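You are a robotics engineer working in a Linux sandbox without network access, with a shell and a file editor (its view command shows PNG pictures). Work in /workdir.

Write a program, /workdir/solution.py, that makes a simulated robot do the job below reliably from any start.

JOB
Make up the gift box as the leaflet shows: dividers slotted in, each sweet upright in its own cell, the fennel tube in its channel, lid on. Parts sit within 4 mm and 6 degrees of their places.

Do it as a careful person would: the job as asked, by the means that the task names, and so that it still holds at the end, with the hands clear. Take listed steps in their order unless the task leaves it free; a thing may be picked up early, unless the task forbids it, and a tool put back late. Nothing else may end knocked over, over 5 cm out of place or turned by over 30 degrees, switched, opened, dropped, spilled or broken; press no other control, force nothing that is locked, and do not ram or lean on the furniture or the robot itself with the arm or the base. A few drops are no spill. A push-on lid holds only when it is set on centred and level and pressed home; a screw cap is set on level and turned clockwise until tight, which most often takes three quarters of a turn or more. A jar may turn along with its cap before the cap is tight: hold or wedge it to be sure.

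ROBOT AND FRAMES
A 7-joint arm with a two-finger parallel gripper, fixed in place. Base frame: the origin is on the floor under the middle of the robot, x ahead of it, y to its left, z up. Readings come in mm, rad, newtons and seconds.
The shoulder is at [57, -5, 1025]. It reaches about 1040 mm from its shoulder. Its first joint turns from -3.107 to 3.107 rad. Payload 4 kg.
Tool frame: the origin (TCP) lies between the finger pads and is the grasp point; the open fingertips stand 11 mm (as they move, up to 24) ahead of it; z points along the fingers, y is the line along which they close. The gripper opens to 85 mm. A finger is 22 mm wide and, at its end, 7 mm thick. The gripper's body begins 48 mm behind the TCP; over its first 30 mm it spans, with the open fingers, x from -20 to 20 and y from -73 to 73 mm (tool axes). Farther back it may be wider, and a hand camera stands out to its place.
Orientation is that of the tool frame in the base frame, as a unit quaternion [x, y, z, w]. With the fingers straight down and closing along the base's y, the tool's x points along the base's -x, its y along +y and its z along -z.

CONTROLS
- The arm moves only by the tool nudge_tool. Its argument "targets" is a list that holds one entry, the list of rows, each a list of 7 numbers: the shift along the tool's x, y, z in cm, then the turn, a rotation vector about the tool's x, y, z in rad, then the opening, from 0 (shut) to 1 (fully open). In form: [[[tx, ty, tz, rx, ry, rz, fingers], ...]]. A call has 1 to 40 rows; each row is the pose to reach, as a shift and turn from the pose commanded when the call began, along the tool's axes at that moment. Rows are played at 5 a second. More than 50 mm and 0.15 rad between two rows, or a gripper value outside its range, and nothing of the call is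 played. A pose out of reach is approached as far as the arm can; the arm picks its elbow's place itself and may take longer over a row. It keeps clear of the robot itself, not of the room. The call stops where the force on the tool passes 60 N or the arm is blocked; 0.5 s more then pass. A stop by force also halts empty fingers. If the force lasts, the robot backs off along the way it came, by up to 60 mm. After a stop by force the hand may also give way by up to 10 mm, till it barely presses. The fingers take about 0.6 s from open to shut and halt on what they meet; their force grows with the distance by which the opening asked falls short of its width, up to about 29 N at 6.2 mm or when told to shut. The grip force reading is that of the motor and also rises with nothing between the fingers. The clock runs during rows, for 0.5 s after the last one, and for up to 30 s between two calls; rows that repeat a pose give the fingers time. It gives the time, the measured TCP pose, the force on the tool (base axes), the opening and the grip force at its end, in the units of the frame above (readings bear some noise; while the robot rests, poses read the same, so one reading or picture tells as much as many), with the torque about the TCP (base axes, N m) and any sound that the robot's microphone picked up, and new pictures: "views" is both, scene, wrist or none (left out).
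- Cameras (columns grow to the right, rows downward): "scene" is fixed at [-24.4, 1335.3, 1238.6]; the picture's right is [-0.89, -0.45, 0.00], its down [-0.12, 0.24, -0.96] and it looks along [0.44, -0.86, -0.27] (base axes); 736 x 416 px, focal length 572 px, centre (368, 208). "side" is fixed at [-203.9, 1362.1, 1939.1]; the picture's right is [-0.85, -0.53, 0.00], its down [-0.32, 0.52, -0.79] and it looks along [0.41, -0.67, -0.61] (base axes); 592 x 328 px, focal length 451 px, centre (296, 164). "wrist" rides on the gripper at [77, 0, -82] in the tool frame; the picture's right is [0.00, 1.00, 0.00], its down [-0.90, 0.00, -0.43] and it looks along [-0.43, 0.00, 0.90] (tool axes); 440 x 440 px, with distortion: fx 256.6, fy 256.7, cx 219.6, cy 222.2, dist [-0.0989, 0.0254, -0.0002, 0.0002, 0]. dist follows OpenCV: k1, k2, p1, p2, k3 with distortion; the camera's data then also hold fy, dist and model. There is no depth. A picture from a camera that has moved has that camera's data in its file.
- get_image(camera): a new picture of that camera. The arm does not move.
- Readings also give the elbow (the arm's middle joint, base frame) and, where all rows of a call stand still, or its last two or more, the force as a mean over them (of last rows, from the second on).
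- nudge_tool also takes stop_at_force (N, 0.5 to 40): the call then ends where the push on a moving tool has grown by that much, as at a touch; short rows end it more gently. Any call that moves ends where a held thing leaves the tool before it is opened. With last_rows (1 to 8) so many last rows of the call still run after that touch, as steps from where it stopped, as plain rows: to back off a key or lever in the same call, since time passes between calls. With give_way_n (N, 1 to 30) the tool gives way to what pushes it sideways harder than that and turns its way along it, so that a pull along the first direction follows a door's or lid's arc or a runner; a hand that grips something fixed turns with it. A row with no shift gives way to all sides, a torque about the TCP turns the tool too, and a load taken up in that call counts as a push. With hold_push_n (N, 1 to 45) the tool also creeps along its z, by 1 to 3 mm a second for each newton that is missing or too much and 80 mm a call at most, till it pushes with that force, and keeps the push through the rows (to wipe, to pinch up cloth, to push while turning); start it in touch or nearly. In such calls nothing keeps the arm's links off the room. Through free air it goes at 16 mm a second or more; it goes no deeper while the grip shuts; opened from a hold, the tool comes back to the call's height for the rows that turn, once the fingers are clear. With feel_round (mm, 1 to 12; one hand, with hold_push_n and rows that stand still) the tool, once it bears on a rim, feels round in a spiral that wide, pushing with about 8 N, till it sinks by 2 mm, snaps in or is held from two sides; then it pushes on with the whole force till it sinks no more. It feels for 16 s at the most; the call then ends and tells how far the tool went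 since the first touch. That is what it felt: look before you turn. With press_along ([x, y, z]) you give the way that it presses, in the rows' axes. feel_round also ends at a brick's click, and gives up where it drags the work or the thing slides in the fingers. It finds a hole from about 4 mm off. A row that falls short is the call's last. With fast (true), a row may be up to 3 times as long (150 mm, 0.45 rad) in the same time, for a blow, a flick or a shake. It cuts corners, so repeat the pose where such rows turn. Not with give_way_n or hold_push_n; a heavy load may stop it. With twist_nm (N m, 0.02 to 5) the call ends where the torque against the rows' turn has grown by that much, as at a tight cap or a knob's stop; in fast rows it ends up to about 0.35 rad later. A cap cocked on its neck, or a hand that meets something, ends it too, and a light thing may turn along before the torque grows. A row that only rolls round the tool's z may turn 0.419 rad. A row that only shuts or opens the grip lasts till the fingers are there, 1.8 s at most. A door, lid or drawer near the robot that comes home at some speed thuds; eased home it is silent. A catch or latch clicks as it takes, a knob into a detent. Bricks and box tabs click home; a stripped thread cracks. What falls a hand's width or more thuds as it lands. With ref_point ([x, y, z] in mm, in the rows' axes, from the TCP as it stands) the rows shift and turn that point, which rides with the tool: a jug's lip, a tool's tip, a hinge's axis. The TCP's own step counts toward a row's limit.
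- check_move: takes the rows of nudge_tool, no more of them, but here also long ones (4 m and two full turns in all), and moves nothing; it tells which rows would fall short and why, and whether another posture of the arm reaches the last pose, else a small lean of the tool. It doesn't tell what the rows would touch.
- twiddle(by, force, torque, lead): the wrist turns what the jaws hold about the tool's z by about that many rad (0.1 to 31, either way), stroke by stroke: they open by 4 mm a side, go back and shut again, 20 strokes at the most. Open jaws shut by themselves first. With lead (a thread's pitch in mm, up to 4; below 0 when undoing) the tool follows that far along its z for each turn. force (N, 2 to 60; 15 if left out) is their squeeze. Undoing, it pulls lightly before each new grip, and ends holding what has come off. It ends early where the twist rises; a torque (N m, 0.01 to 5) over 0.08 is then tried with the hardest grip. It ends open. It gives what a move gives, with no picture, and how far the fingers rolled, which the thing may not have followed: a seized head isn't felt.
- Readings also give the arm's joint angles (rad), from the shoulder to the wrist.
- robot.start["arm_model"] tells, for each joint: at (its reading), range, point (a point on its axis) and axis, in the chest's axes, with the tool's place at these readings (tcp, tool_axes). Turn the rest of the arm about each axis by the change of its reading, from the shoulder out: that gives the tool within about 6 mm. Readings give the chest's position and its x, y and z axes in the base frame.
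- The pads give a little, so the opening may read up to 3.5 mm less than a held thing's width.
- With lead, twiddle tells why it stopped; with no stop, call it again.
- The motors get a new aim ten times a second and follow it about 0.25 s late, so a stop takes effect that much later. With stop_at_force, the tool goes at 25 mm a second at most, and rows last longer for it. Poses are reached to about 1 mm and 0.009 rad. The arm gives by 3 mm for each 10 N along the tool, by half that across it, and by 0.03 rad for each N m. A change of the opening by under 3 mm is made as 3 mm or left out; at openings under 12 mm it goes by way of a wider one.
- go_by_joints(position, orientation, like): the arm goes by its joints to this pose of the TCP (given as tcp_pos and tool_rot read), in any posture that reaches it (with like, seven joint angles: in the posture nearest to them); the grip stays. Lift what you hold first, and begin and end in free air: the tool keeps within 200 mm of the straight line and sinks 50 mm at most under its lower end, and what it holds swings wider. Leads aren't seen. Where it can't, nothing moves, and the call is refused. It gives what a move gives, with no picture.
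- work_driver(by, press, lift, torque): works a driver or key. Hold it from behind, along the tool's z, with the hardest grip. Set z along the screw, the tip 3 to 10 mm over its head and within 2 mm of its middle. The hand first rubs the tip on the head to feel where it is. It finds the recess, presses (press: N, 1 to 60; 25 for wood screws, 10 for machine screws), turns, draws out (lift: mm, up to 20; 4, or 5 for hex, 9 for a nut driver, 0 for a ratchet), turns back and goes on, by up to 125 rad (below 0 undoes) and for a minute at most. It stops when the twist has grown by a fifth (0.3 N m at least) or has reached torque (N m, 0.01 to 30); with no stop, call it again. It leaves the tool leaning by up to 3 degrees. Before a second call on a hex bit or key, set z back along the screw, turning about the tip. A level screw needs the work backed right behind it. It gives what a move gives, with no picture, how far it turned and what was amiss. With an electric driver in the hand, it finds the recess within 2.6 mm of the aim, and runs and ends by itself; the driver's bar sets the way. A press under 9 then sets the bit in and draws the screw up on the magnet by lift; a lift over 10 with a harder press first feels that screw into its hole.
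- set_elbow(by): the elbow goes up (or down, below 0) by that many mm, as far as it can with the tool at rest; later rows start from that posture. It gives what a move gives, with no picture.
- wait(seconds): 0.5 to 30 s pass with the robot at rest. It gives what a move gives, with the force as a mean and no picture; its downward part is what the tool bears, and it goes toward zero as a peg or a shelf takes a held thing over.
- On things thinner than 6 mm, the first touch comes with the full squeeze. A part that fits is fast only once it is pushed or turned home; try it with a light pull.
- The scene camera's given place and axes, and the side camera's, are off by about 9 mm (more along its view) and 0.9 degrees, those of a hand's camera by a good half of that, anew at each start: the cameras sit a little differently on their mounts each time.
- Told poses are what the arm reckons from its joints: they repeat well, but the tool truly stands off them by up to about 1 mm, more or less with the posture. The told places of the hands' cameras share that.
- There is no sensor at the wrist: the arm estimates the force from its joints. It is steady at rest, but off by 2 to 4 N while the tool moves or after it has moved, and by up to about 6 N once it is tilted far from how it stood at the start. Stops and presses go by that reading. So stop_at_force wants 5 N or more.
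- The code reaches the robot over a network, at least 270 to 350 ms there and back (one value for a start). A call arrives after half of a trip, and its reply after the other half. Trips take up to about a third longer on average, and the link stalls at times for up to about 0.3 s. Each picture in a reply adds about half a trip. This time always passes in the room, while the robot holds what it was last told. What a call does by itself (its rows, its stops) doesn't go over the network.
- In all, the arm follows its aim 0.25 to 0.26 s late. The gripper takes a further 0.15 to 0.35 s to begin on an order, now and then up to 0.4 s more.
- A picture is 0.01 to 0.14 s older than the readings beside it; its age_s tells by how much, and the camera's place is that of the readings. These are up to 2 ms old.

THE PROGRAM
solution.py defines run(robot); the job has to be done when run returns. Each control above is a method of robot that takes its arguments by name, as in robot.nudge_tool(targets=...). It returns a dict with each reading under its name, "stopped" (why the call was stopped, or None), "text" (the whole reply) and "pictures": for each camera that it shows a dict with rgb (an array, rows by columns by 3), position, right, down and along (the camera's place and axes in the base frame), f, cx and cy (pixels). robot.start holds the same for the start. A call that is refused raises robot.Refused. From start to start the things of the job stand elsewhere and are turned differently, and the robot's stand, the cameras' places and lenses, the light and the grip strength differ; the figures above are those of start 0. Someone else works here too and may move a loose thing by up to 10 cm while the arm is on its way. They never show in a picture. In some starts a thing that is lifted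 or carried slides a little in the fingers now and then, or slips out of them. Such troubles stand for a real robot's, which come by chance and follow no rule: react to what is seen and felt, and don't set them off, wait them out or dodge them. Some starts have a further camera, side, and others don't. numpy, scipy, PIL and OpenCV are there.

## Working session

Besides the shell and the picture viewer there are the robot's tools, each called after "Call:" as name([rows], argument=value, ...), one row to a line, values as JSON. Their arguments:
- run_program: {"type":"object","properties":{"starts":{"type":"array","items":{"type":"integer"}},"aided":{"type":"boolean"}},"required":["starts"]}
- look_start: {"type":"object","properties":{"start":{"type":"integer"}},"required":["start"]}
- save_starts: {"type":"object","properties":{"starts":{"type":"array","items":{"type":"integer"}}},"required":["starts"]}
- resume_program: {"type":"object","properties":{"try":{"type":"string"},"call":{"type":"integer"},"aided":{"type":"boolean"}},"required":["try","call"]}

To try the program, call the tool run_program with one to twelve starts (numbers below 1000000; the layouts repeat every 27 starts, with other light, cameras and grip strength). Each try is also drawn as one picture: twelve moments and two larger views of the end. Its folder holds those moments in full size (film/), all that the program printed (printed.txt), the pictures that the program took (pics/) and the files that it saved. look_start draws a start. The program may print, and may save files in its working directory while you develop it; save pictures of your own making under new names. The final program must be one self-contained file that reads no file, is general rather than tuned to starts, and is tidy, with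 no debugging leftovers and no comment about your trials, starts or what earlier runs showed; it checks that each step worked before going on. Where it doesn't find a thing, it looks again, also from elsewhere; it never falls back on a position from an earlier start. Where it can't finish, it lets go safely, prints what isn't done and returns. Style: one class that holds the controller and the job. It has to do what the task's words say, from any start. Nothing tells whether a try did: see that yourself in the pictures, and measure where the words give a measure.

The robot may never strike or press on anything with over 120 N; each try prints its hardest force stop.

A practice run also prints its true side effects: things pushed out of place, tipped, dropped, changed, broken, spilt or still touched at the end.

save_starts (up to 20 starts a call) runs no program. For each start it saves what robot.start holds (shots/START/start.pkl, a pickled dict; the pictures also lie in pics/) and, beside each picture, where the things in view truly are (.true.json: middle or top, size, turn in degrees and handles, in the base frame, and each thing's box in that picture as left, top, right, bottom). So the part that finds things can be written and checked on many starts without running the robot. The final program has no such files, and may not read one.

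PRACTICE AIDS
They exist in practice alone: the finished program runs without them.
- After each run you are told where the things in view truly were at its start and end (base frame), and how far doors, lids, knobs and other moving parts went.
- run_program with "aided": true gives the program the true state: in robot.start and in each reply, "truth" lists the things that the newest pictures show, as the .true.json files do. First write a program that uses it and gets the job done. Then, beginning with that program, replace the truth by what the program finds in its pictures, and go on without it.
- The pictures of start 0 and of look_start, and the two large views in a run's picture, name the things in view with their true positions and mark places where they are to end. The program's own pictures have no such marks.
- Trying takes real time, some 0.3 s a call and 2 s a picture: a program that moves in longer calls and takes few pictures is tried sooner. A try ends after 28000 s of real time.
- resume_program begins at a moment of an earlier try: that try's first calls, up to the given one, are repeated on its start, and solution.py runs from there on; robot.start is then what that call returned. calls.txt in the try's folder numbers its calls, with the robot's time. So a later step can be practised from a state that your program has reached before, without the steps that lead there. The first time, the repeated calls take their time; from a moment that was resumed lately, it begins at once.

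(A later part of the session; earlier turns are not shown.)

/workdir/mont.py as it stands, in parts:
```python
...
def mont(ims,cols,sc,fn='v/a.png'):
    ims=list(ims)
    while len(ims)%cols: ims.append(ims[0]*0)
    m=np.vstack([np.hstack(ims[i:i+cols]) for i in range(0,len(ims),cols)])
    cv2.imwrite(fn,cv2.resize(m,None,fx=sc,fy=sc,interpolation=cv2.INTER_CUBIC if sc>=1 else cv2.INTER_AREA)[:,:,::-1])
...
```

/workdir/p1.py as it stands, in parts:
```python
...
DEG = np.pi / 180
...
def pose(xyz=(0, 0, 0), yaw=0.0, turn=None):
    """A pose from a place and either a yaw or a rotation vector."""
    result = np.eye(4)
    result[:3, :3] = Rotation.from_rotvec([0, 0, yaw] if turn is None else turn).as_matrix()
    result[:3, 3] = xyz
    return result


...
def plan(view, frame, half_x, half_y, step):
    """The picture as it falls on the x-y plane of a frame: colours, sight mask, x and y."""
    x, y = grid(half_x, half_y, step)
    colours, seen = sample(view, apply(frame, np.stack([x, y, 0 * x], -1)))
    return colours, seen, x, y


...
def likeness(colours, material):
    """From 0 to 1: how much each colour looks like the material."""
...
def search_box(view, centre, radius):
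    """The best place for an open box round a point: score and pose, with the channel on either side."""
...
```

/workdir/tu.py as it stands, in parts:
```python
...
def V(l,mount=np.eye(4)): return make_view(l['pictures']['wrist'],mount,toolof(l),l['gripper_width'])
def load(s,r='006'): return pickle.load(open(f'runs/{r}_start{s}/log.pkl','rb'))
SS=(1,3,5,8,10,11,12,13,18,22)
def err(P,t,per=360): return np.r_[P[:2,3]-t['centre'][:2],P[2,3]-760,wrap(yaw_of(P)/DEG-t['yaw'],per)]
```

View /workdir/v/a.png

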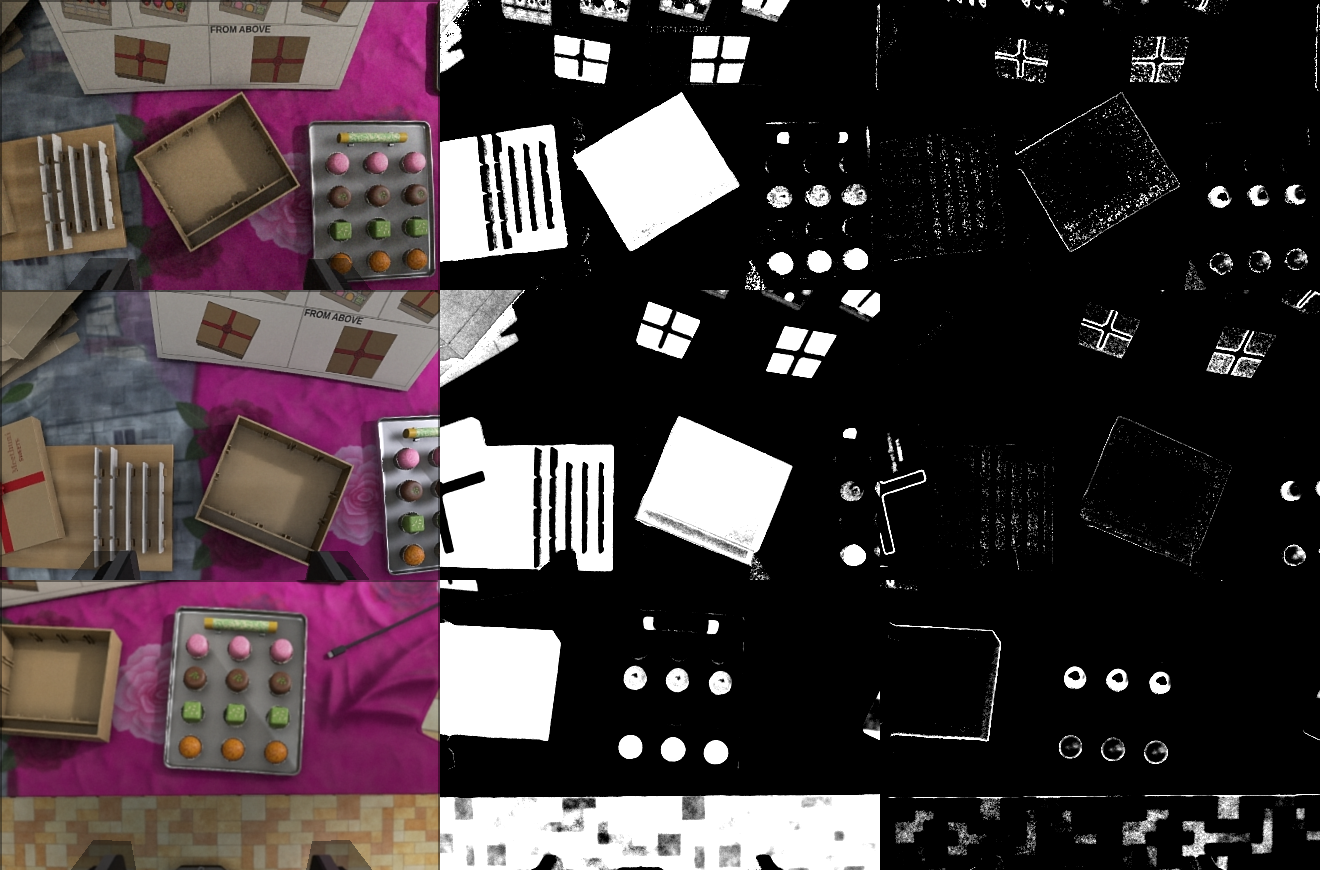

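```bash
cd /workdir && ls && cat p1.py
```

```text
cal.py
dev.py
he_004_start6.npy
main.py
mont.py
mounts.pkl
p1.py
pics
runs
shots
solution.py
start0
t.py
tu.py
v
"""Make up the gift box as the leaflet shows: dividers, sweets, fennel tube, lid.

Lengths are in mm and angles in rad. A pose is a 4 x 4 matrix in the base frame.
The box's frame has its origin in the middle of its underside, x along its long
side and y toward the channel.
"""
from types import SimpleNamespace

import cv2
import numpy as np
from scipy.ndimage import gaussian_filter1d
from scipy.optimize import least_squares
from scipy.spatial.transform import Rotation

DEG = np.pi / 180

# The workplace and the parts.
BENCH = 760.0
BOARD = BENCH + 8
TRAY = BENCH + 4
BOX_HALF = np.array([95.0, 83.0])
BOX_HEIGHT = 35.0
CARD = 3.0
CHANNEL_WALL_Y = 59.5
CHANNEL_Y = 70.5
DIVIDER_HEIGHT = 20.0
GRID_TOP = CARD + DIVIDER_HEIGHT
LONG, SHORT = 182.0, 136.0
RACK = ((50.0, LONG), (25.0, LONG), (0.0, SHORT), (-25.0, SHORT), (-50.0, SHORT))
SWEET_WIDTH = 34.5
SWEET_SEEN_AT = {"laddu": 16.0, "barfi": 22.0, "peda": 20.0, "pink": 21.0}
TUBE_LENGTH, TUBE_WIDTH, TUBE_CAP = 116.0, 15.5, 14.0
LID_HALF = np.array([99.5, 87.5])
LID_HEIGHT = 20.0
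RIBBON_HALF = 8.0

# The arm and the hand.
SHOULDER = np.array([60.0, 0.0, 1025.0])
WRIST_TO_TCP = 310.0
CAMERA_IN_TOOL = np.array([77.0, 0.0, -82.0])
CAMERA_LEAN = 25.4 * DEG
FULL_OPENING = 85.0
PIXEL_MIDDLE = 0.0


# ---------------------------------------------------------------- geometry

def wrap(angle, period=2 * np.pi):
    return (angle + period / 2) % period - period / 2


def pose(xyz=(0, 0, 0), yaw=0.0, turn=None):
    """A pose from a place and either a yaw or a rotation vector."""
    result = np.eye(4)
    result[:3, :3] = Rotation.from_rotvec([0, 0, yaw] if turn is None else turn).as_matrix()
    result[:3, 3] = xyz
    return result


def inverse(frame):
    return np.linalg.inv(frame)


def apply(frame, points):
    return np.asarray(points, float) @ frame[:3, :3].T + frame[:3, 3]


def yaw_of(frame):
    return np.arctan2(frame[1, 0], frame[0, 0])


def tilt_of(frame):
    return np.arccos(np.clip(frame[2, 2], -1, 1))


def turn_of(frame):
    return Rotation.from_matrix(frame[:3, :3]).as_rotvec()


def shifted(frame, dx=0.0, dy=0.0, dz=0.0):
    return pose((dx, dy, dz)) @ frame


def apart(a, b):
    return np.linalg.norm(a[:3, 3] - b[:3, 3])


def corners(xs, ys, zs):
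    return np.array([(x, y, z) for x in xs for y in ys for z in zs], float)


def tip_length(opening):
    """How far the fingertips stand ahead of the TCP; they swing on 57.5 mm links."""
    return np.sqrt(57.5 ** 2 - (opening / 2 - 5.5) ** 2) - 33.0


# ---------------------------------------------------------------- pictures

def make_view(picture, mount, tool, opening):
    """A wrist picture with its corrected camera pose and a mask of what the fingers leave free."""
    told = pose(picture["position"])
    axes = np.column_stack([picture["right"], picture["down"], picture["along"]])
    told[:3, :3] = Rotation.from_matrix(axes).as_matrix()
    rgb = np.asarray(picture["rgb"], np.float32)
    view = SimpleNamespace(
        rgb=rgb, told=told, camera=told @ mount, tool=tool,
        lens=np.array([[picture["f"], 0, picture["cx"]],
                       [0, picture.get("fy", picture["f"]), picture["cy"]], [0, 0, 1]]),
        dist=np.array(picture.get("dist", np.zeros(5)), float),
        free=np.zeros(rgb.shape[:2], np.uint8))
    view.free[2:int(0.9 * rgb.shape[0]), 2:-2] = 1
    tip = tip_length(opening)
    for side in (-1, 1):
        inner = side * (opening / 2 - 2)
        hide(view, apply(tool, corners((-13, 13), (inner, inner + side * 17), (tip + 2, tip - 45))))
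        hide(view, apply(tool, corners((-20, 20), (inner - side * 8, side * 75), (tip - 47, -48))))
    return view


def project(view, points):
    local = apply(inverse(view.camera), points)
    depth = np.maximum(local[..., 2], 1.0)
    x, y = local[..., 0] / depth, local[..., 1] / depth
    r2 = np.minimum(x * x + y * y, 2.5)
    k1, k2, p1, p2, k3 = view.dist
    radial = 1 + r2 * (k1 + r2 * (k2 + r2 * k3))
    u = x * radial + 2 * p1 * x * y + p2 * (r2 + 2 * x * x)
    v = y * radial + 2 * p2 * x * y + p1 * (r2 + 2 * y * y)
    return np.stack([u, v], -1) * np.diag(view.lens)[:2] + view.lens[:2, 2] - PIXEL_MIDDLE


def hide(view, points):
    """Marks the outline of these points as covered."""
    outline = cv2.convexHull(np.clip(project(view, points), -3000, 3000).astype(np.int32))
    cv2.fillConvexPoly(view.free, outline, 0)


def sample(view, points):
    """The colours at a 2-D array of points, and whether each is in free sight."""
    where = np.clip(project(view, points), -3000, 3000).astype(np.float32)
    colours = cv2.remap(view.rgb, where, None, cv2.INTER_CUBIC)
    return np.maximum(colours, 0), cv2.remap(view.free, where, None, cv2.INTER_NEAREST) > 0


def grid(half_x, half_y, step):
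    nx, ny = int(half_x / step), int(half_y / step)
    return np.meshgrid(np.arange(-nx, nx + 1) * step, np.arange(-ny, ny + 1) * step)


def plan(view, frame, half_x, half_y, step):
    """The picture as it falls on the x-y plane of a frame: colours, sight mask, x and y."""
    x, y = grid(half_x, half_y, step)
    colours, seen = sample(view, apply(frame, np.stack([x, y, 0 * x], -1)))
    return colours, seen, x, y


def ramp(value, zero, one):
    return np.clip((value - zero) / (one - zero), 0, 1)


def likeness(colours, material):
    """From 0 to 1: how much each colour looks like the material."""
    colours = np.ascontiguousarray(colours, np.float32)
    hue, sat, val = np.moveaxis(cv2.cvtColor(colours + 1, cv2.COLOR_RGB2HSV), -1, 0)

    def near(middle, half, soft):
        return ramp(np.abs(wrap(hue - middle, 360)), half + soft, half)

    if material == "card":
        return near(35, 15, 12) * ramp(sat, 0.14, 0.26)
    if material == "white":
        return ramp(sat, 0.30, 0.16) * ramp(val, 50, 110)
    if material == "ribbon":
        return near(0, 9, 9) * ramp(sat, 0.40, 0.58) * ramp(val, 25, 45)
    if material == "laddu":
        return near(29, 8, 5) * ramp(sat, 0.58, 0.68) * ramp(val, 60, 90)
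    if material == "barfi":
        return near(88, 24, 14) * ramp(sat, 0.20, 0.32) * ramp(val, 25, 50)
    if material == "peda":
        return near(17, 9, 5) * ramp(sat, 0.22, 0.34) * ramp(sat, 0.80, 0.70) * ramp(val, 20, 35)
    if material == "pink":
        return near(330, 16, 10) * ramp(sat, 0.08, 0.16) * ramp(sat, 0.66, 0.54) * ramp(val, 70, 110)
    if material == "cap":
        return near(46, 7, 4) * ramp(sat, 0.42, 0.55) * ramp(val, 50, 90)
    return near(85, 35, 15) * ramp(sat, 0.08, 0.16) * ramp(val, 60, 100)  # fennel


def mean_over(mask):
    return mask.astype(np.float32) / max(1, mask.sum())


def sweep(layers, template, reach, step, yaws):
    """Slides a template over plan layers at each yaw. Gives, per cell, the best score and its yaw."""
    x, y = grid(reach, reach, step)
    best = np.full(layers[0].shape, -np.inf, np.float32)
    best_yaw = np.zeros(layers[0].shape)
    for yaw in yaws:
        u, v = np.cos(yaw) * x + np.sin(yaw) * y, np.cos(yaw) * y - np.sin(yaw) * x
        score = sum(cv2.filter2D(layer.astype(np.float32), -1, kernel, borderType=cv2.BORDER_CONSTANT)
                    for layer, kernel in zip(layers, template(u, v)))
        best_yaw[score > best] = yaw
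        best = np.maximum(best, score)
    return best, best_yaw


def peak(score, yaws, x, y, centre, z):
    """The best cell of a sweep: its score and pose."""
    at = np.unravel_index(np.argmax(score), score.shape)
    return float(score[at]), pose((centre[0] + x[at], centre[1] + y[at], z), yaws[at])


# ---------------------------------------------------------------- edges

def find_edges(view, frame, edges, span, material=None, chunk=10.0):
    """Looks for a model's straight edges within span of where the frame puts them.

    An edge is (axis, place, z, start, end, side): the line where that axis equals place.
    With a material, it is where the material ends toward side; without, any step in colour.
    Gives one row per piece found: its ray in the camera's axes, axis, place and z.
    """
    step = max(0.2, span / 16)
    offsets = np.arange(-span - 1.6, span + 1.61, step)
    inside = np.abs(offsets) <= span
    hits = []
    for axis, place, z, start, end, side in edges:
        pieces = max(1, int((end - start) / chunk))
        along = start + (np.arange(pieces * 6) + 0.5) * (end - start) / (pieces * 6)
        points = np.full((len(along), len(offsets), 3), float(z))
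        points[..., axis] = place + offsets
        points[..., 1 - axis] = along[:, None]
        colours, seen = sample(view, apply(frame, points))
        profiles = colours.reshape(pieces, 6, -1, 3).mean(1)
        seen = seen.reshape(pieces, -1).all(1)
        if material:
            slope = -side * gaussian_filter1d(likeness(profiles, material), 0.7 / step, 1, order=1) / step
            least = 0.12
        else:
            slope = np.linalg.norm(gaussian_filter1d(profiles, 0.3 / step, 1, order=1), axis=2) / step
            least = 7.0
        for piece in np.flatnonzero(seen):
            i = np.argmax(np.where(inside, slope[piece], -np.inf))
            before, top, after = slope[piece, i - 1:i + 2]
            if top < least or top < before or top < after:
                continue
            point = points[piece * 6:piece * 6 + 6, i].mean(0)
            point[axis] += step * 0.5 * (before - after) / min(before - 2 * top + after, -1e-9)
            ray = apply(inverse(view.camera) @ frame, point)
            hits.append([*ray / np.linalg.norm(ray), axis, place, z])
    return np.array(hits).reshape(-1, 6)


def edge_errors(camera, frame, hits):
    """How far each piece of edge lies from its line in the model."""
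    local = inverse(frame) @ camera
    rays = hits[:, :3] @ local[:3, :3].T
    points = local[:3, 3] + rays * ((hits[:, 5] - local[2, 3]) / rays[:, 2])[:, None]
    return np.where(hits[:, 3] == 0, points[:, 0], points[:, 1]) - hits[:, 4]


def fit_edges(view, frame, hits, tolerance, slack):
    """Moves a frame onto its edges. Slack is the likely error in x, y, z and about these axes."""
    slack = np.asarray(slack, float)

    def moved(change):
        return frame @ pose(change[:3] * slack[:3], turn=change[3:] * slack[3:])

    def errors(change):
        return np.r_[edge_errors(view.camera, moved(change), hits), 0.3 * tolerance * change]

    return moved(least_squares(errors, np.zeros(6), loss="cauchy", f_scale=tolerance).x)


# ---------------------------------------------------------------- the box

def rim_edges(half, z, margin):
    return [(axis, side * half[axis], z, margin - half[1 - axis], half[1 - axis] - margin, side)
            for axis in (0, 1) for side in (-1, 1)]


def box_outline(view, box):
    """The edges that part the box from the cloth: its rim, or the foot of a wall that faces the camera."""
    eye = apply(inverse(box), view.camera[:3, 3])
    return [(axis, place, 0.0 if side * (eye[axis] - place) > 0 else z, start, end, side)
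            for axis, place, z, start, end, side in rim_edges(BOX_HALF, BOX_HEIGHT, 5)]


def box_edges(view, box):
    """The rim's edges, but for those that are seen too close to another one."""
    eye = apply(inverse(box), view.camera[:3, 3])
    outer = [edge for edge in rim_edges(BOX_HALF, BOX_HEIGHT, 5)
             if not -1 < edge[5] * (eye[edge[0]] - edge[1]) < 12]
    return outer + rim_edges(BOX_HALF - CARD, BOX_HEIGHT, 3)


def refine_box(view, box, span=9.0, lift=0.6):
    """The box's pose from its rim, near a guess. None if too little of the rim is there."""
    for reach in (span, 3.0):
        hits = find_edges(view, box, box_outline(view, box), reach, "card")
        if len(hits) < 10:
            return None
        box = fit_edges(view, box, hits, reach / 4, (10, 10, lift, 0, 0, 0.1))
    for reach, tolerance in ((1.5, 0.5), (1.1, 0.25)):
        hits = find_edges(view, box, box_edges(view, box), reach)
        if len(hits) < 10:
            return None
        box = fit_edges(view, box, hits, tolerance, (3, 3, lift, lift / 200, lift / 200, 0.03))
    hits = hits[np.abs(edge_errors(view.camera, box, hits)) < 0.6]
    if min(np.sum(hits[:, 3] == 0), np.sum(hits[:, 3] == 1)) < 6 or len(hits) < 24:
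        return None
    return SimpleNamespace(pose=box, hits=hits)


def search_box(view, centre, radius):
    """The best place for an open box round a point: score and pose, with the channel on either side."""
    step, reach = 2.5, 140
    rim, seen, x, y = plan(view, pose((*centre[:2], BENCH + BOX_HEIGHT)), radius + reach, radius + reach, step)
    foot, foot_seen, _, _ = plan(view, pose((*centre[:2], BENCH)), radius + reach, radius + reach, step)
    card = likeness(rim, "card") * 2 - 1
    beyond = np.minimum(card, likeness(foot, "card") * 2 - 1)

    def template(u, v):
        out = np.maximum(np.abs(u) - BOX_HALF[0], np.abs(v) - BOX_HALF[1])
        inside = mean_over((out < -2) & (out > -8)) + mean_over((out < 0) & (out > -4))
        outside = mean_over((out > 4) & (out < 11)) + mean_over((out > 0) & (out < 5))
        return inside / 4, -outside / 4, -6 * mean_over(out < 0)

    layers = (card * seen, beyond * (seen & foot_seen), likeness(rim, "ribbon") * seen)
    score, yaws = sweep(layers, template, reach, step, np.arange(0, 180, 3) * DEG)
    return peak(np.where(np.hypot(x, y) <= radius, score, -1), yaws, x, y, centre, BENCH)


def channel_side(view, box):
    """Above 0 where the channel's wall shows on the frame's +y side, below 0 on the other."""
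    strengths = []
    for side in (1, -1):
        colours, seen, _, y = plan(view, box @ pose((0, side * CHANNEL_WALL_Y, GRID_TOP)), 80, 4, 0.5)
        shade = np.log(cv2.blur(colours.sum(2), (12, 1)) + 10)
        steps = np.abs(shade[3:] - shade[:-3]).max(0)[seen.all(0)]
        strengths.append(np.percentile(steps, 25) if len(steps) > 80 else np.nan)
    return strengths[0] - strengths[1]


def calibrate(sightings, mount, box):
    """The camera's true place on the hand, from edges of the same box seen from several sides."""
    def solved(change):
        return (mount @ pose(change[:3], turn=change[3:6] / 200),
                box @ pose((change[6], change[7], 0), change[8] / 200))

    def errors(change):
        new_mount, new_box = solved(change)
        return np.concatenate([edge_errors(view.told @ new_mount, new_box, hits) for view, hits in sightings]
                              + [0.05 * change[:6]])

    change = least_squares(errors, np.zeros(9), loss="soft_l1", f_scale=0.3).x
    new_mount, new_box = solved(change)
    worst = max(np.median(np.abs(edge_errors(view.told @ new_mount, new_box, hits))) for view, hits in sightings)
    return new_mount, new_box, worst


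# ---------------------------------------------------------------- the dividers

def search_rack(view, centre, radius):
    """The row of five dividers: score and the pose of the middle one's top edge."""
    step, reach = 2.0, 120
    top = BOARD + DIVIDER_HEIGHT
    colours, seen, x, y = plan(view, pose((*centre[:2], top)), radius + reach, radius + reach, step)
    blue = np.log(colours[..., 2] + 12)
    lines = ramp(blue - cv2.morphologyEx(blue, cv2.MORPH_OPEN, np.ones((7, 7))), 0.1, 0.5)
    lines *= likeness(colours, "white") * seen

    def template(u, v):
        on = sum((np.abs(v - at) < 3) & (np.abs(u) < length / 2) for at, length in RACK) > 0
        near = sum((np.abs(v - at) < 20) & (np.abs(u) < length / 2 + 12) for at, length in RACK) > 0
        return [mean_over(on) - mean_over(near & ~on)]

    score, yaws = sweep([lines], template, reach, step, np.arange(0, 360, 3) * DEG)
    return peak(np.where(np.hypot(x, y) <= radius, score, -1), yaws, x, y, centre, top)


def half_crossing(values, places, start, way, level):
    """Where the values first fall below level, going from start in the given way."""
    i = start
    while 0 <= i + way < len(values) and values[i + way] >= level:
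        i += way
    if not 0 <= i + way < len(values):
        return None
    return places[i] + (places[i + way] - places[i]) * (values[i] - level) / max(values[i] - values[i + way], 1e-6)


def trace_divider(view, frame, length, span=8.0, start=None):
    """Follows a divider's white top edge, which should run along the frame's x axis.

    Gives the frame moved onto it, its two ends along x (None where hidden) and the share of
    its length that showed; or None if it isn't there.
    """
    start = -length / 2 if start is None else start
    step = 0.25
    for reach in (span, 2.5):
        colours, seen, x, y = plan(view, frame, length / 2 + 16, reach + 5, step)
        blue = cv2.blur(colours[..., 2], (17, 1))
        band = cv2.blur(blue, (1, 9))
        ridge = band - np.maximum(np.roll(band, 13, 0), np.roll(band, -13, 0))
        ridge[np.abs(y) > reach] = 0
        found, tried = [], 0
        for column in np.flatnonzero((x[0] > start + 4) & (x[0] < length / 2 - 4))[::12]:
            row = np.argmax(ridge[:, column])
            if not seen[max(row - 14, 0):row + 15, column].all():
                continue
            tried += 1
            profile = blue[:, column]
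            if ridge[row, column] < max(8, 0.1 * profile[row]):
                continue
            sides = [half_crossing(profile, y[:, 0], row, way, (profile[row] + profile[row + 14 * way]) / 2)
                     for way in (-1, 1)]
            if None not in sides and 1.8 < sides[1] - sides[0] < 6:
                found.append((x[0, column], np.mean(sides)))
        if len(found) < 5:
            return None
        along, across = np.array(found).T
        first, second = np.triu_indices(len(along), 2)
        slope = np.median((across[second] - across[first]) / (along[second] - along[first]))
        line = least_squares(lambda c: c[0] + c[1] * along - across, [np.median(across - slope * along), slope],
                             loss="cauchy", f_scale=0.25)
        frame = frame @ pose((0, line.x[0], 0), np.arctan(line.x[1]))
    share = np.sum(np.abs(line.fun) < 0.7) / tried
    colours, seen, x, _ = plan(view, frame, length / 2 + 16, 0.8, step)
    blue, seen, x = colours[..., 2].mean(0), seen.all(0), x[0]
    white = likeness(colours, "white").mean(0)
    ends = []
    for way in (-1, 1):
        zone = np.abs(x - way * length / 2) < 13
        drop = -way * gaussian_filter1d(blue, 2.5, order=1) * np.roll(gaussian_filter1d(white, 3), way * 9)
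        at = np.argmax(np.where(zone, drop, 0))
        good = drop[at] > 1.0 and seen[at - 8:at + 9].all() and way * length / 2 >= start
        ends.append(half_crossing(blue, x, at - way * 7, way, (blue[at - 7] + blue[at + 7]) / 2) if good else None)
    return SimpleNamespace(pose=frame, ends=ends, share=share)


# ---------------------------------------------------------------- the sweets and the tube

def sweet_likeness(colours, kind):
    like = likeness(colours, kind)
    return np.maximum(like, 0.7 * likeness(colours, "barfi")) if kind == "peda" else like


def search_sweets(view, kind, centre, radius, floor=TRAY):
    """The sweets of one kind round a point, as (score, place of the underside), the best first."""
    step = 1.5
    colours, seen, x, y = plan(view, pose((*centre[:2], floor + SWEET_SEEN_AT[kind])), radius + 30, radius + 30, step)
    like = likeness(colours, kind) * seen

    def template(u, v):
        r = np.hypot(u, v)
        return [mean_over(r < 12.5) - 1.5 * mean_over((r > 19) & (r < 25))]

    score, _ = sweep([like], template, 26, step, [0.0])
    score[np.hypot(x, y) > radius] = -1
    found = []
    while score.max() > 0.35 and len(found) < 12:
        at = np.unravel_index(np.argmax(score), score.shape)
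        found.append((float(score[at]), np.array([centre[0] + x[at], centre[1] + y[at], floor])))
        score[np.hypot(x - x[at], y - y[at]) < 28] = -1
    return found


def refine_sweet(view, kind, place):
    """A sweet's pose from the outline of its colour; the yaw is that of a barfi's sides."""
    frame = pose(place + [0, 0, SWEET_SEEN_AT[kind]])
    colours, seen, x, y = plan(view, frame, 28, 28, 0.4)
    mask = (cv2.GaussianBlur(sweet_likeness(colours, kind), (0, 0), 1.5) > 0.45) & (np.hypot(x, y) < 24)
    mask = cv2.morphologyEx(mask.astype(np.uint8), cv2.MORPH_CLOSE, np.ones((5, 5)))
    mask = cv2.morphologyEx(mask, cv2.MORPH_OPEN, cv2.getStructuringElement(cv2.MORPH_ELLIPSE, (9, 9)))
    outlines = cv2.findContours(mask, cv2.RETR_EXTERNAL, cv2.CHAIN_APPROX_NONE)[0]
    if not outlines:
        return None
    hull = cv2.convexHull(max(outlines, key=cv2.contourArea))
    body = cv2.fillConvexPoly(np.zeros_like(mask), hull, 1) > 0
    area = body.sum() * 0.16
    if not 400 < area < 1150 or not seen[body].all():
        return None
    u, v = x[body] - x[body].mean(), y[body] - y[body].mean()
    yaw = np.angle(-np.sum((u + 1j * v) ** 4)) / 4
    return pose(place + [x[body].mean(), y[body].mean(), 0], yaw)


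def search_tube(view, centre, radius, z=TRAY + TUBE_WIDTH / 2):
    """The fennel tube round a point: score and the pose of its middle."""
    step, reach = 1.5, 75
    colours, seen, x, y = plan(view, pose((*centre[:2], z)), radius + reach, radius + reach, step)
    cap, fennel = likeness(colours, "cap") * seen, likeness(colours, "fennel") * seen
    inner = TUBE_LENGTH / 2 - TUBE_CAP

    def template(u, v):
        caps = (np.abs(u) > inner) & (np.abs(u) < TUBE_LENGTH / 2) & (np.abs(v) < 6)
        body = (np.abs(u) < inner) & (np.abs(v) < 6)
        beside = (np.abs(u) < TUBE_LENGTH / 2 + 8) & (np.abs(v) > 10) & (np.abs(v) < 16)
        return ((mean_over(caps) - mean_over(body) - mean_over(beside)) / 2,
                (mean_over(body) - mean_over(beside)) / 2)

    score, yaws = sweep([cap, fennel], template, reach, step, np.arange(0, 180, 3) * DEG)
    return peak(np.where(np.hypot(x, y) <= radius, score, -1), yaws, x, y, centre, z)


def refine_tube(view, tube):
    """The tube's pose from the middles of its two yellow caps."""
    middles = []
    for way in (-1, 1):
        frame = tube @ pose((way * (TUBE_LENGTH - TUBE_CAP) / 2, 0, 0))
        colours, seen, x, y = plan(view, frame, 18, 15, 0.4)
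        mask = cv2.GaussianBlur(likeness(colours, "cap"), (0, 0), 1.5) > 0.5
        mask = cv2.morphologyEx(mask.astype(np.uint8), cv2.MORPH_OPEN, np.ones((9, 9))) > 0
        if mask.sum() * 0.16 < 90 or not seen[mask].all():
            return None
        middles.append(apply(frame, (x[mask].mean(), y[mask].mean(), 0)))
    line = middles[1] - middles[0]
    return pose(np.mean(middles, 0), np.arctan2(line[1], line[0]))


# ---------------------------------------------------------------- the lid

def search_lid(view, centre, radius, z=BOARD + LID_HEIGHT):
    """The lid by its crossed ribbons: score and the pose of the middle of its top."""
    step, reach = 2.5, 120
    colours, seen, x, y = plan(view, pose((*centre[:2], z)), radius + reach, radius + reach, step)

    def template(u, v):
        u, v = np.abs(u), np.abs(v)
        on_lid = (u < LID_HALF[0]) & (v < LID_HALF[1])
        arms = on_lid & (np.minimum(u, v) < RIBBON_HALF)
        flanks = on_lid & (np.minimum(u, v) > RIBBON_HALF + 3) & (np.minimum(u, v) < 25) & (np.hypot(u, v) > 25)
        past = ~on_lid & (np.minimum(u, v) < RIBBON_HALF) & (np.maximum(u, v) < 112)
        return mean_over(arms) - mean_over(flanks) - 0.2 * mean_over(past), 0.5 * mean_over(flanks)

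    layers = likeness(colours, "ribbon") * seen, likeness(colours, "card") * seen - 1
    score, yaws = sweep(layers, template, reach, step, np.arange(0, 180, 3) * DEG)
    return peak(np.where(np.hypot(x, y) <= radius, score, -1), yaws, x, y, centre, z)


def ribbon_edges():
    edges = []
    for axis in (0, 1):
        end = LID_HALF[1 - axis] - 3
        for side in (-1, 1):
            edges += [(axis, side * RIBBON_HALF, 0.0, -end, -26, side), (axis, side * RIBBON_HALF, 0.0, 26, end, side)]
    return edges


def refine_lid(view, lid, span=9.0, slack=(10, 10, 4, 0.06, 0.06, 0.1)):
    """The lid's pose, tilt included, from its ribbons and the edges of its top."""
    ends = [(axis, side * LID_HALF[axis], 0.0, -5, 5, side) for axis in (0, 1) for side in (-1, 1)]
    for reach in (span, 4.0):
        hits = np.vstack([find_edges(view, lid, ribbon_edges(), reach, "ribbon"),
                          find_edges(view, lid, ends, reach, "ribbon", chunk=2.5)])
        if len(hits) < 12:
            return None
        lid = fit_edges(view, lid, hits, reach / 4, slack)
    for reach, tolerance in ((2.5, 0.6), (1.3, 0.25)):
        hits = find_edges(view, lid, ribbon_edges() + rim_edges(LID_HALF, 0.0, 4), reach)
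        if len(hits) < 20:
            return None
        lid = fit_edges(view, lid, hits, tolerance, slack)
    hits = hits[np.abs(edge_errors(view.camera, lid, hits)) < 0.7]
    if min(np.sum(hits[:, 3] == 0), np.sum(hits[:, 3] == 1)) < 8:
        return None
    return SimpleNamespace(pose=lid, hits=hits)
```

```bash
cd /workdir && cat dev.py main.py tu.py mont.py
```

```text
import numpy as np, pickle, cv2
from scipy.spatial.transform import Rotation as Rot
def Rz(a): return Rot.from_euler('z',a,degrees=True).as_matrix()
def orient(phi,pitch=0.,roll=0.):
    # phi: direction of tool x; pitch>0 turns the fingers toward tool x
    return Rz(phi)@np.diag([1.,-1,-1])@Rot.from_euler('y',pitch,degrees=True).as_matrix()@Rot.from_euler('x',roll,degrees=True).as_matrix()
def az(p): return np.degrees(np.arctan2(p[1],p[0]-60))
def wrap(a): return (a+180)%360-180
class A:
    def __init__(s,r):
        s.r=r; s.take(r.start); s.sync(); s.g=min(1,r.start['gripper_width']/85); s.log=[]; s.v=True
    def sync(s): s.cp=s.p.copy(); s.cR=s.R.copy()
    def take(s,o):
        s.o=o; s.p=np.array(o['tcp_pos'],float); s.R=Rot.from_quat(o['tool_rot']).as_matrix(); s.q=np.array(o['joint angles'])
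    def split(s,R):
        z=R[:,2]; ax=np.cross([0,0,-1.],z); n=np.linalg.norm(ax)
        t=ax/n*np.arcsin(min(1,n)) if n>1e-9 else ax
        x=Rot.from_rotvec(-t).apply(R[:,0])
        return np.degrees(np.arctan2(x[1],x[0])),t
    def go(s,p,R=None,g=None,step=40,views='none',hold=1,tag='',**k):
        p=np.array(p,float)
        if R is None: R=s.cR
        if g is not None: s.g=g
        f0,t0=s.split(s.cR); f1,t1=s.split(R)
        ref=az(s.cp)+np.degrees(s.q[6]); f0=ref+wrap(f0-ref); f1=az(p)+wrap(f1-az(p))
        n=int(max(1,np.ceil(np.linalg.norm(p-s.cp)/step),np.ceil((abs(np.radians(f1-f0))+np.linalg.norm(t1-t0))/.14)))
        P=[(s.cp+(p-s.cp)*i/n,Rot.from_rotvec(t0+(t1-t0)*i/n).as_matrix()@orient(f0+(f1-f0)*i/n)) for i in range(1,n+1)]
        P+=[P[-1]]*hold
        while P:
            Q,P=P[:40],P[40:]
            rows=[[*map(float,s.cR.T@(a-s.cp)/10),*map(float,Rot.from_matrix(s.cR.T@b).as_rotvec()),float(s.g)] for a,b in Q]
            o=s.r.nudge_tool(targets=[rows],views=views if not P else 'none',**k)
            s.take(o); s.cp,s.cR=Q[-1]
            if o['stopped']: break
        if s.v: print(tag,'go',np.round(p,1),'err',np.round(s.p-s.cp,2),np.round(Rot.from_matrix(s.R@R.T).as_rotvec(),3),o['stopped'],o['time'],o['ft_force'],'w',o['gripper_width'],o['finger_force'],o['joint angles'],[v for k,v in o.items() if 'sound' in k or 'hear' in k])
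        if o['stopped'] or np.linalg.norm(s.p-s.cp)>6: s.sync()
        if views!='none': o['tag']=tag; s.log.append(o)
        return o
    def look(s,at,phi,dist,pitch=0,tag='',g=None):
        R=orient(phi,pitch); al=R@np.array([-.43,0,.903])
        s.go(np.array(at,float)-al*dist-R@np.array([77,0,-82.]),R,views='wrist',tag=tag,g=g,hold=2)
    def save(s): pickle.dump(s.log,open('log.pkl','wb'))
def tip(w): return 11+np.sqrt(57.5**2-(37-(85-w)/2)**2)-44
def reach(p,R): return np.linalg.norm(np.array(p)-310*R[:,2]-[60,0,1025])
def lookpose(at,phi,dist,pitch=0,row=140):
    for pt in range(int(pitch),60,3):
        R=orient(phi,pt); a=np.radians(25.4)+np.arctan((row-222)/256)
        p=np.array(at,float)-R@np.array([-np.sin(a),0,np.cos(a)])*dist-R@np.array([77,0,-82.])
        if reach(p,R)<712: break
    return p,R
def run(robot):
    a=A(robot); a.v=False
    for y in (-100,180,480):
        a.go([485,y,1053],orient(0,25),views='wrist',tag='survey',hold=2)
    def T(i): return a.o['truth'][i]
    def lk(at,phi,dist,pitch,tag,**k):
        p,R=lookpose(at,phi,dist,pitch,**k); a.go(p,R,views='wrist',tag=tag,hold=2)
    lk(T(6)['centre'],az(T(6)['centre']),260,20,'lid')
    lk(T(3)['centre'],T(3)['yaw'],230,15,'rack')
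    lk(T(3)['centre'],T(3)['yaw'],160,15,'rack',row=190)
    a.go(a.cp+[0,0,50],views='wrist',tag='rack')
    for d in (70,0,-70):
        c=np.array(T(0)['centre'])+[0,0,18]
        lk(c,az(c)+d,245,20,'box')
    c=np.array(T(0)['centre'])+[0,0,18]; y=az(c)+(T(0)['yaw']-az(c)+45)%90-45
    lk(c,y,170,10,'box',row=190)
    a.go(a.cp+[0,0,50],views='wrist',tag='box')
    c=np.array(T(14)['centre'])
    lk(c,0,270,20,'tray')
    lk(c,0,160,10,'tray',row=200)
    lk(c+[70,0,0],0,160,20,'tray',row=200)
    a.save()
from p1 import *
import pickle,time
from mont import mont
np.set_printoptions(linewidth=200,suppress=True,precision=2)
def toolof(l):
    T=pose(l['tcp_pos']); T[:3,:3]=Rotation.from_quat(l['tool_rot']).as_matrix(); return T
def V(l,mount=np.eye(4)): return make_view(l['pictures']['wrist'],mount,toolof(l),l['gripper_width'])
def load(s,r='006'): return pickle.load(open(f'runs/{r}_start{s}/log.pkl','rb'))
SS=(1,3,5,8,10,11,12,13,18,22)
def err(P,t,per=360): return np.r_[P[:2,3]-t['centre'][:2],P[2,3]-760,wrap(yaw_of(P)/DEG-t['yaw'],per)]
import pickle,cv2,numpy as np,sys
def mont(ims,cols,sc,fn='v/a.png'):
    ims=list(ims)
    while len(ims)%cols: ims.append(ims[0]*0)
    m=np.vstack([np.hstack(ims[i:i+cols]) for i in range(0,len(ims),cols)])
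    cv2.imwrite(fn,cv2.resize(m,None,fx=sc,fy=sc,interpolation=cv2.INTER_CUBIC if sc>=1 else cv2.INTER_AREA)[:,:,::-1])
if __name__=='__main__':
    L=pickle.load(open(sys.argv[1]+'/log.pkl','rb'))
    idx=eval(sys.argv[2]); mont([L[i]['pictures']['wrist']['rgb'] for i in idx],int(sys.argv[3]),float(sys.argv[4]),sys.argv[5] if len(sys.argv)>5 else 'v/a.png')
```

```bash
cd /workdir && python3 mont.py runs/006_start13 "[0,1,2,4,5,8,10,12,13]" 3 1.0; ls runs; cat t.py | head -50
```

```text
003_start0
004_start6
005_start6
006_start1
006_start10
006_start11
006_start12
006_start13
006_start18
006_start22
006_start3
006_start5
006_start8
from tu import *
ims=[]
for s,i in ((13,1),(10,1),(3,0)):
    v=V(load(s)[i]); g=lambda m:np.repeat((likeness(v.rgb,m)*255).astype(np.uint8)[...,None],3,2)[:290]
    ims+=[(v.rgb*(.6+.4*v.free[...,None])).astype(np.uint8)[:290],g('card'),g('peda')]
mont(ims,3,1)
```

View /workdir/v/a.png

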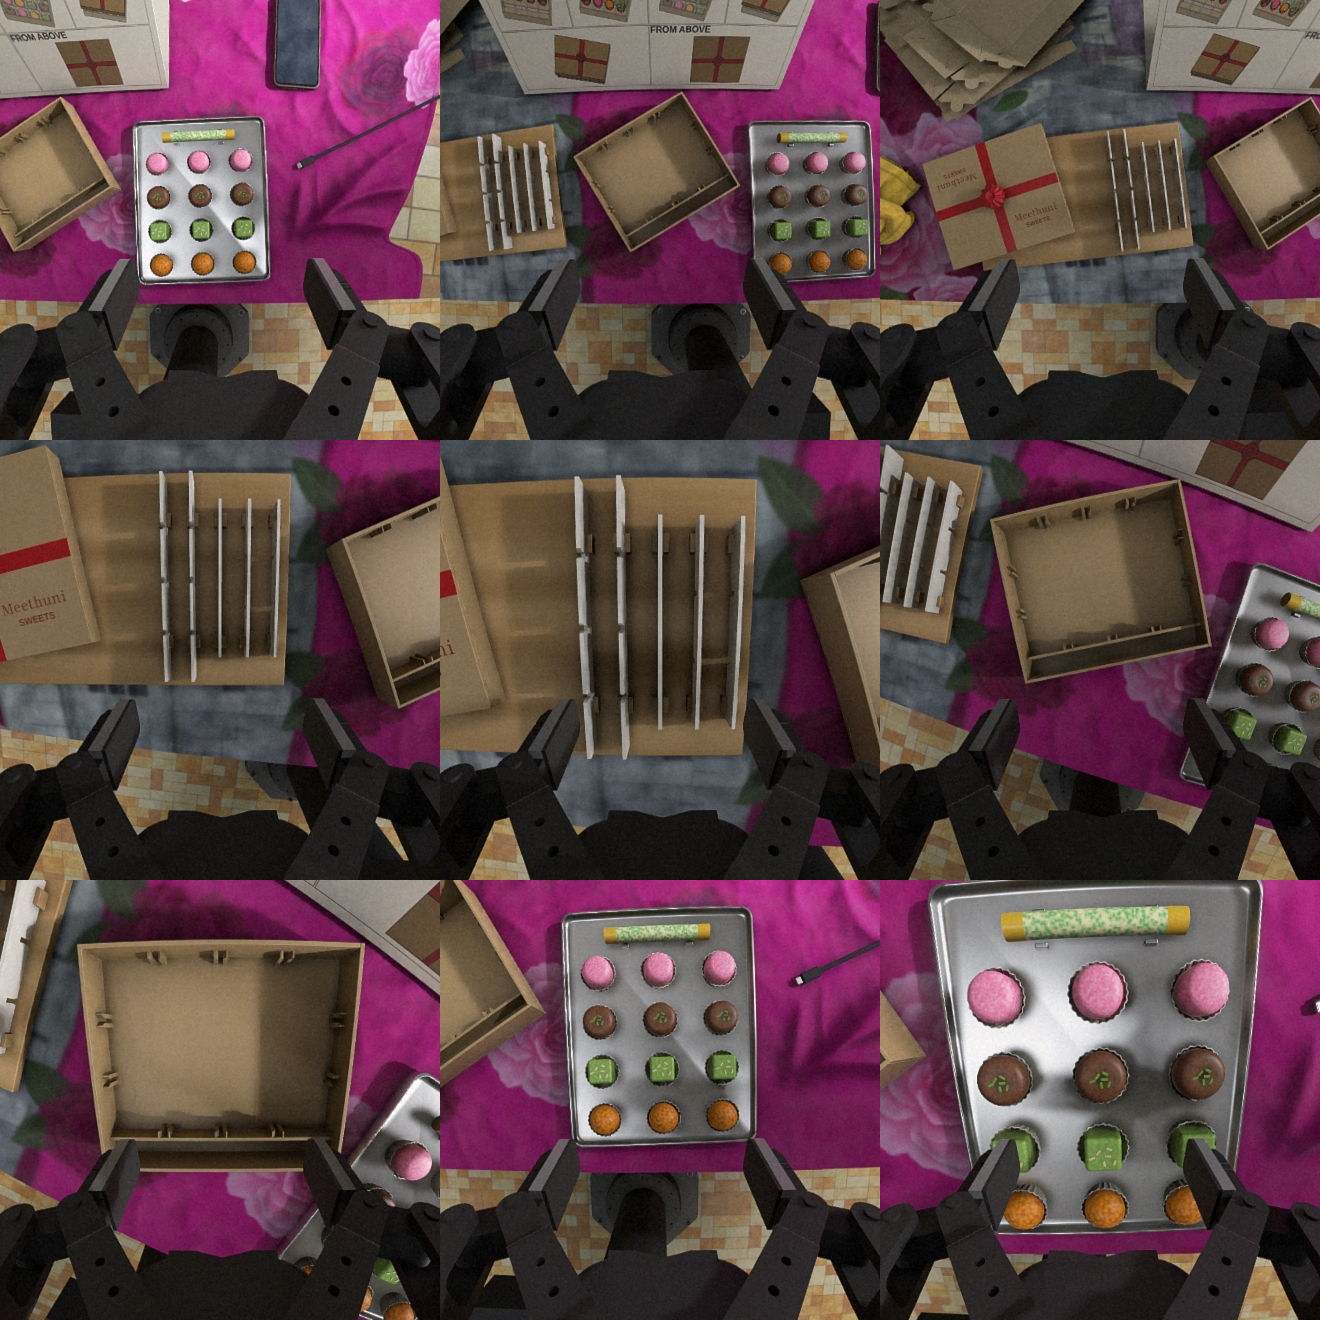

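```bash
cd /workdir && cat > t.py <<'E'
from tu import *
M=pickle.load(open('mounts.pkl','rb'))
ims=[]
for s in SS:
    L=load(s); t=L[1]['truth'][0]
    out=[]
    for m in (np.eye(4),M[s]):
        v=V(L[1],m)
        sc,P=search_box(v,np.array([630,150]),200)
        out+=[round(sc,2),err(P,t,180)[[0,1,3]]]
    v=V(L[1])
    c,seen,x,y=plan(v,pose((*t['centre'][:2],795),t['yaw']*DEG),140,140,1)
    rb=likeness(c,'ribbon')
    print(s,out,M[s][:3,3],rb[(abs(x)<95)&(abs(y)<83)].mean())
    if s in(10,13): ims+=[c.clip(0,255).astype(np.uint8),np.repeat((likeness(c,'card')*255).astype(np.uint8)[...,None],3,2),np.repeat((rb*255).astype(np.uint8)[...,None],3,2)]
mont(ims,3,1)
E
python3 t.py
```

```text
1 [0.88, array([-1. ,  6.5,  1. ]), 0.9, array([-1. ,  1.5, -2. ])] [ 5.31 -2.94  1.56] 9.906738e-07
3 [0.91, array([0.5, 1. , 0. ]), 0.92, array([0.5, 1. , 0. ])] [ 3.49 -1.95 -0.73] 0.0
5 [0.93, array([-2.5, -1. ,  0. ]), 0.88, array([0. , 1.5, 0. ])] [ 1.15 -4.89  2.67] 0.0012779805
8 [0.92, array([ 5.5,  4. , -1. ]), 0.95, array([ 0.5,  1.5, -1. ])] [ 1.37  2.   -5.01] 0.0
10 [0.48, array([-2.5,  2. , -2. ]), 0.74, array([0., 2., 1.])] [-3.55  3.64 -9.3 ] 0.0010941498
11 [0.91, array([2.5, 3. , 0. ]), 0.9, array([0. , 0.5, 0. ])] [1.97 2.28 4.47] 0.00018838402
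12 [0.8, array([-6. , -3.5,  1. ]), 0.9, array([-1. ,  1.5, -2. ])] [-7.6  -2.37 -6.88] 0.0010579746
13 [0.52, array([ 1. , -3.5, -1. ]), 0.9, array([ 1. ,  1.5, -1. ])] [ -0.4    3.1  -12.87] 0.0028310965
18 [0.91, array([3. , 1.5, 1. ]), 0.87, array([-2. ,  1.5,  1. ])] [-4.48  2.23  2.76] 5.908584e-05
22 [0.9, array([-8.5,  5.5, -1. ]), 0.91, array([-1. ,  0.5, -1. ])] [ 1.74 -7.93 -3.88] 0.00079420407
```

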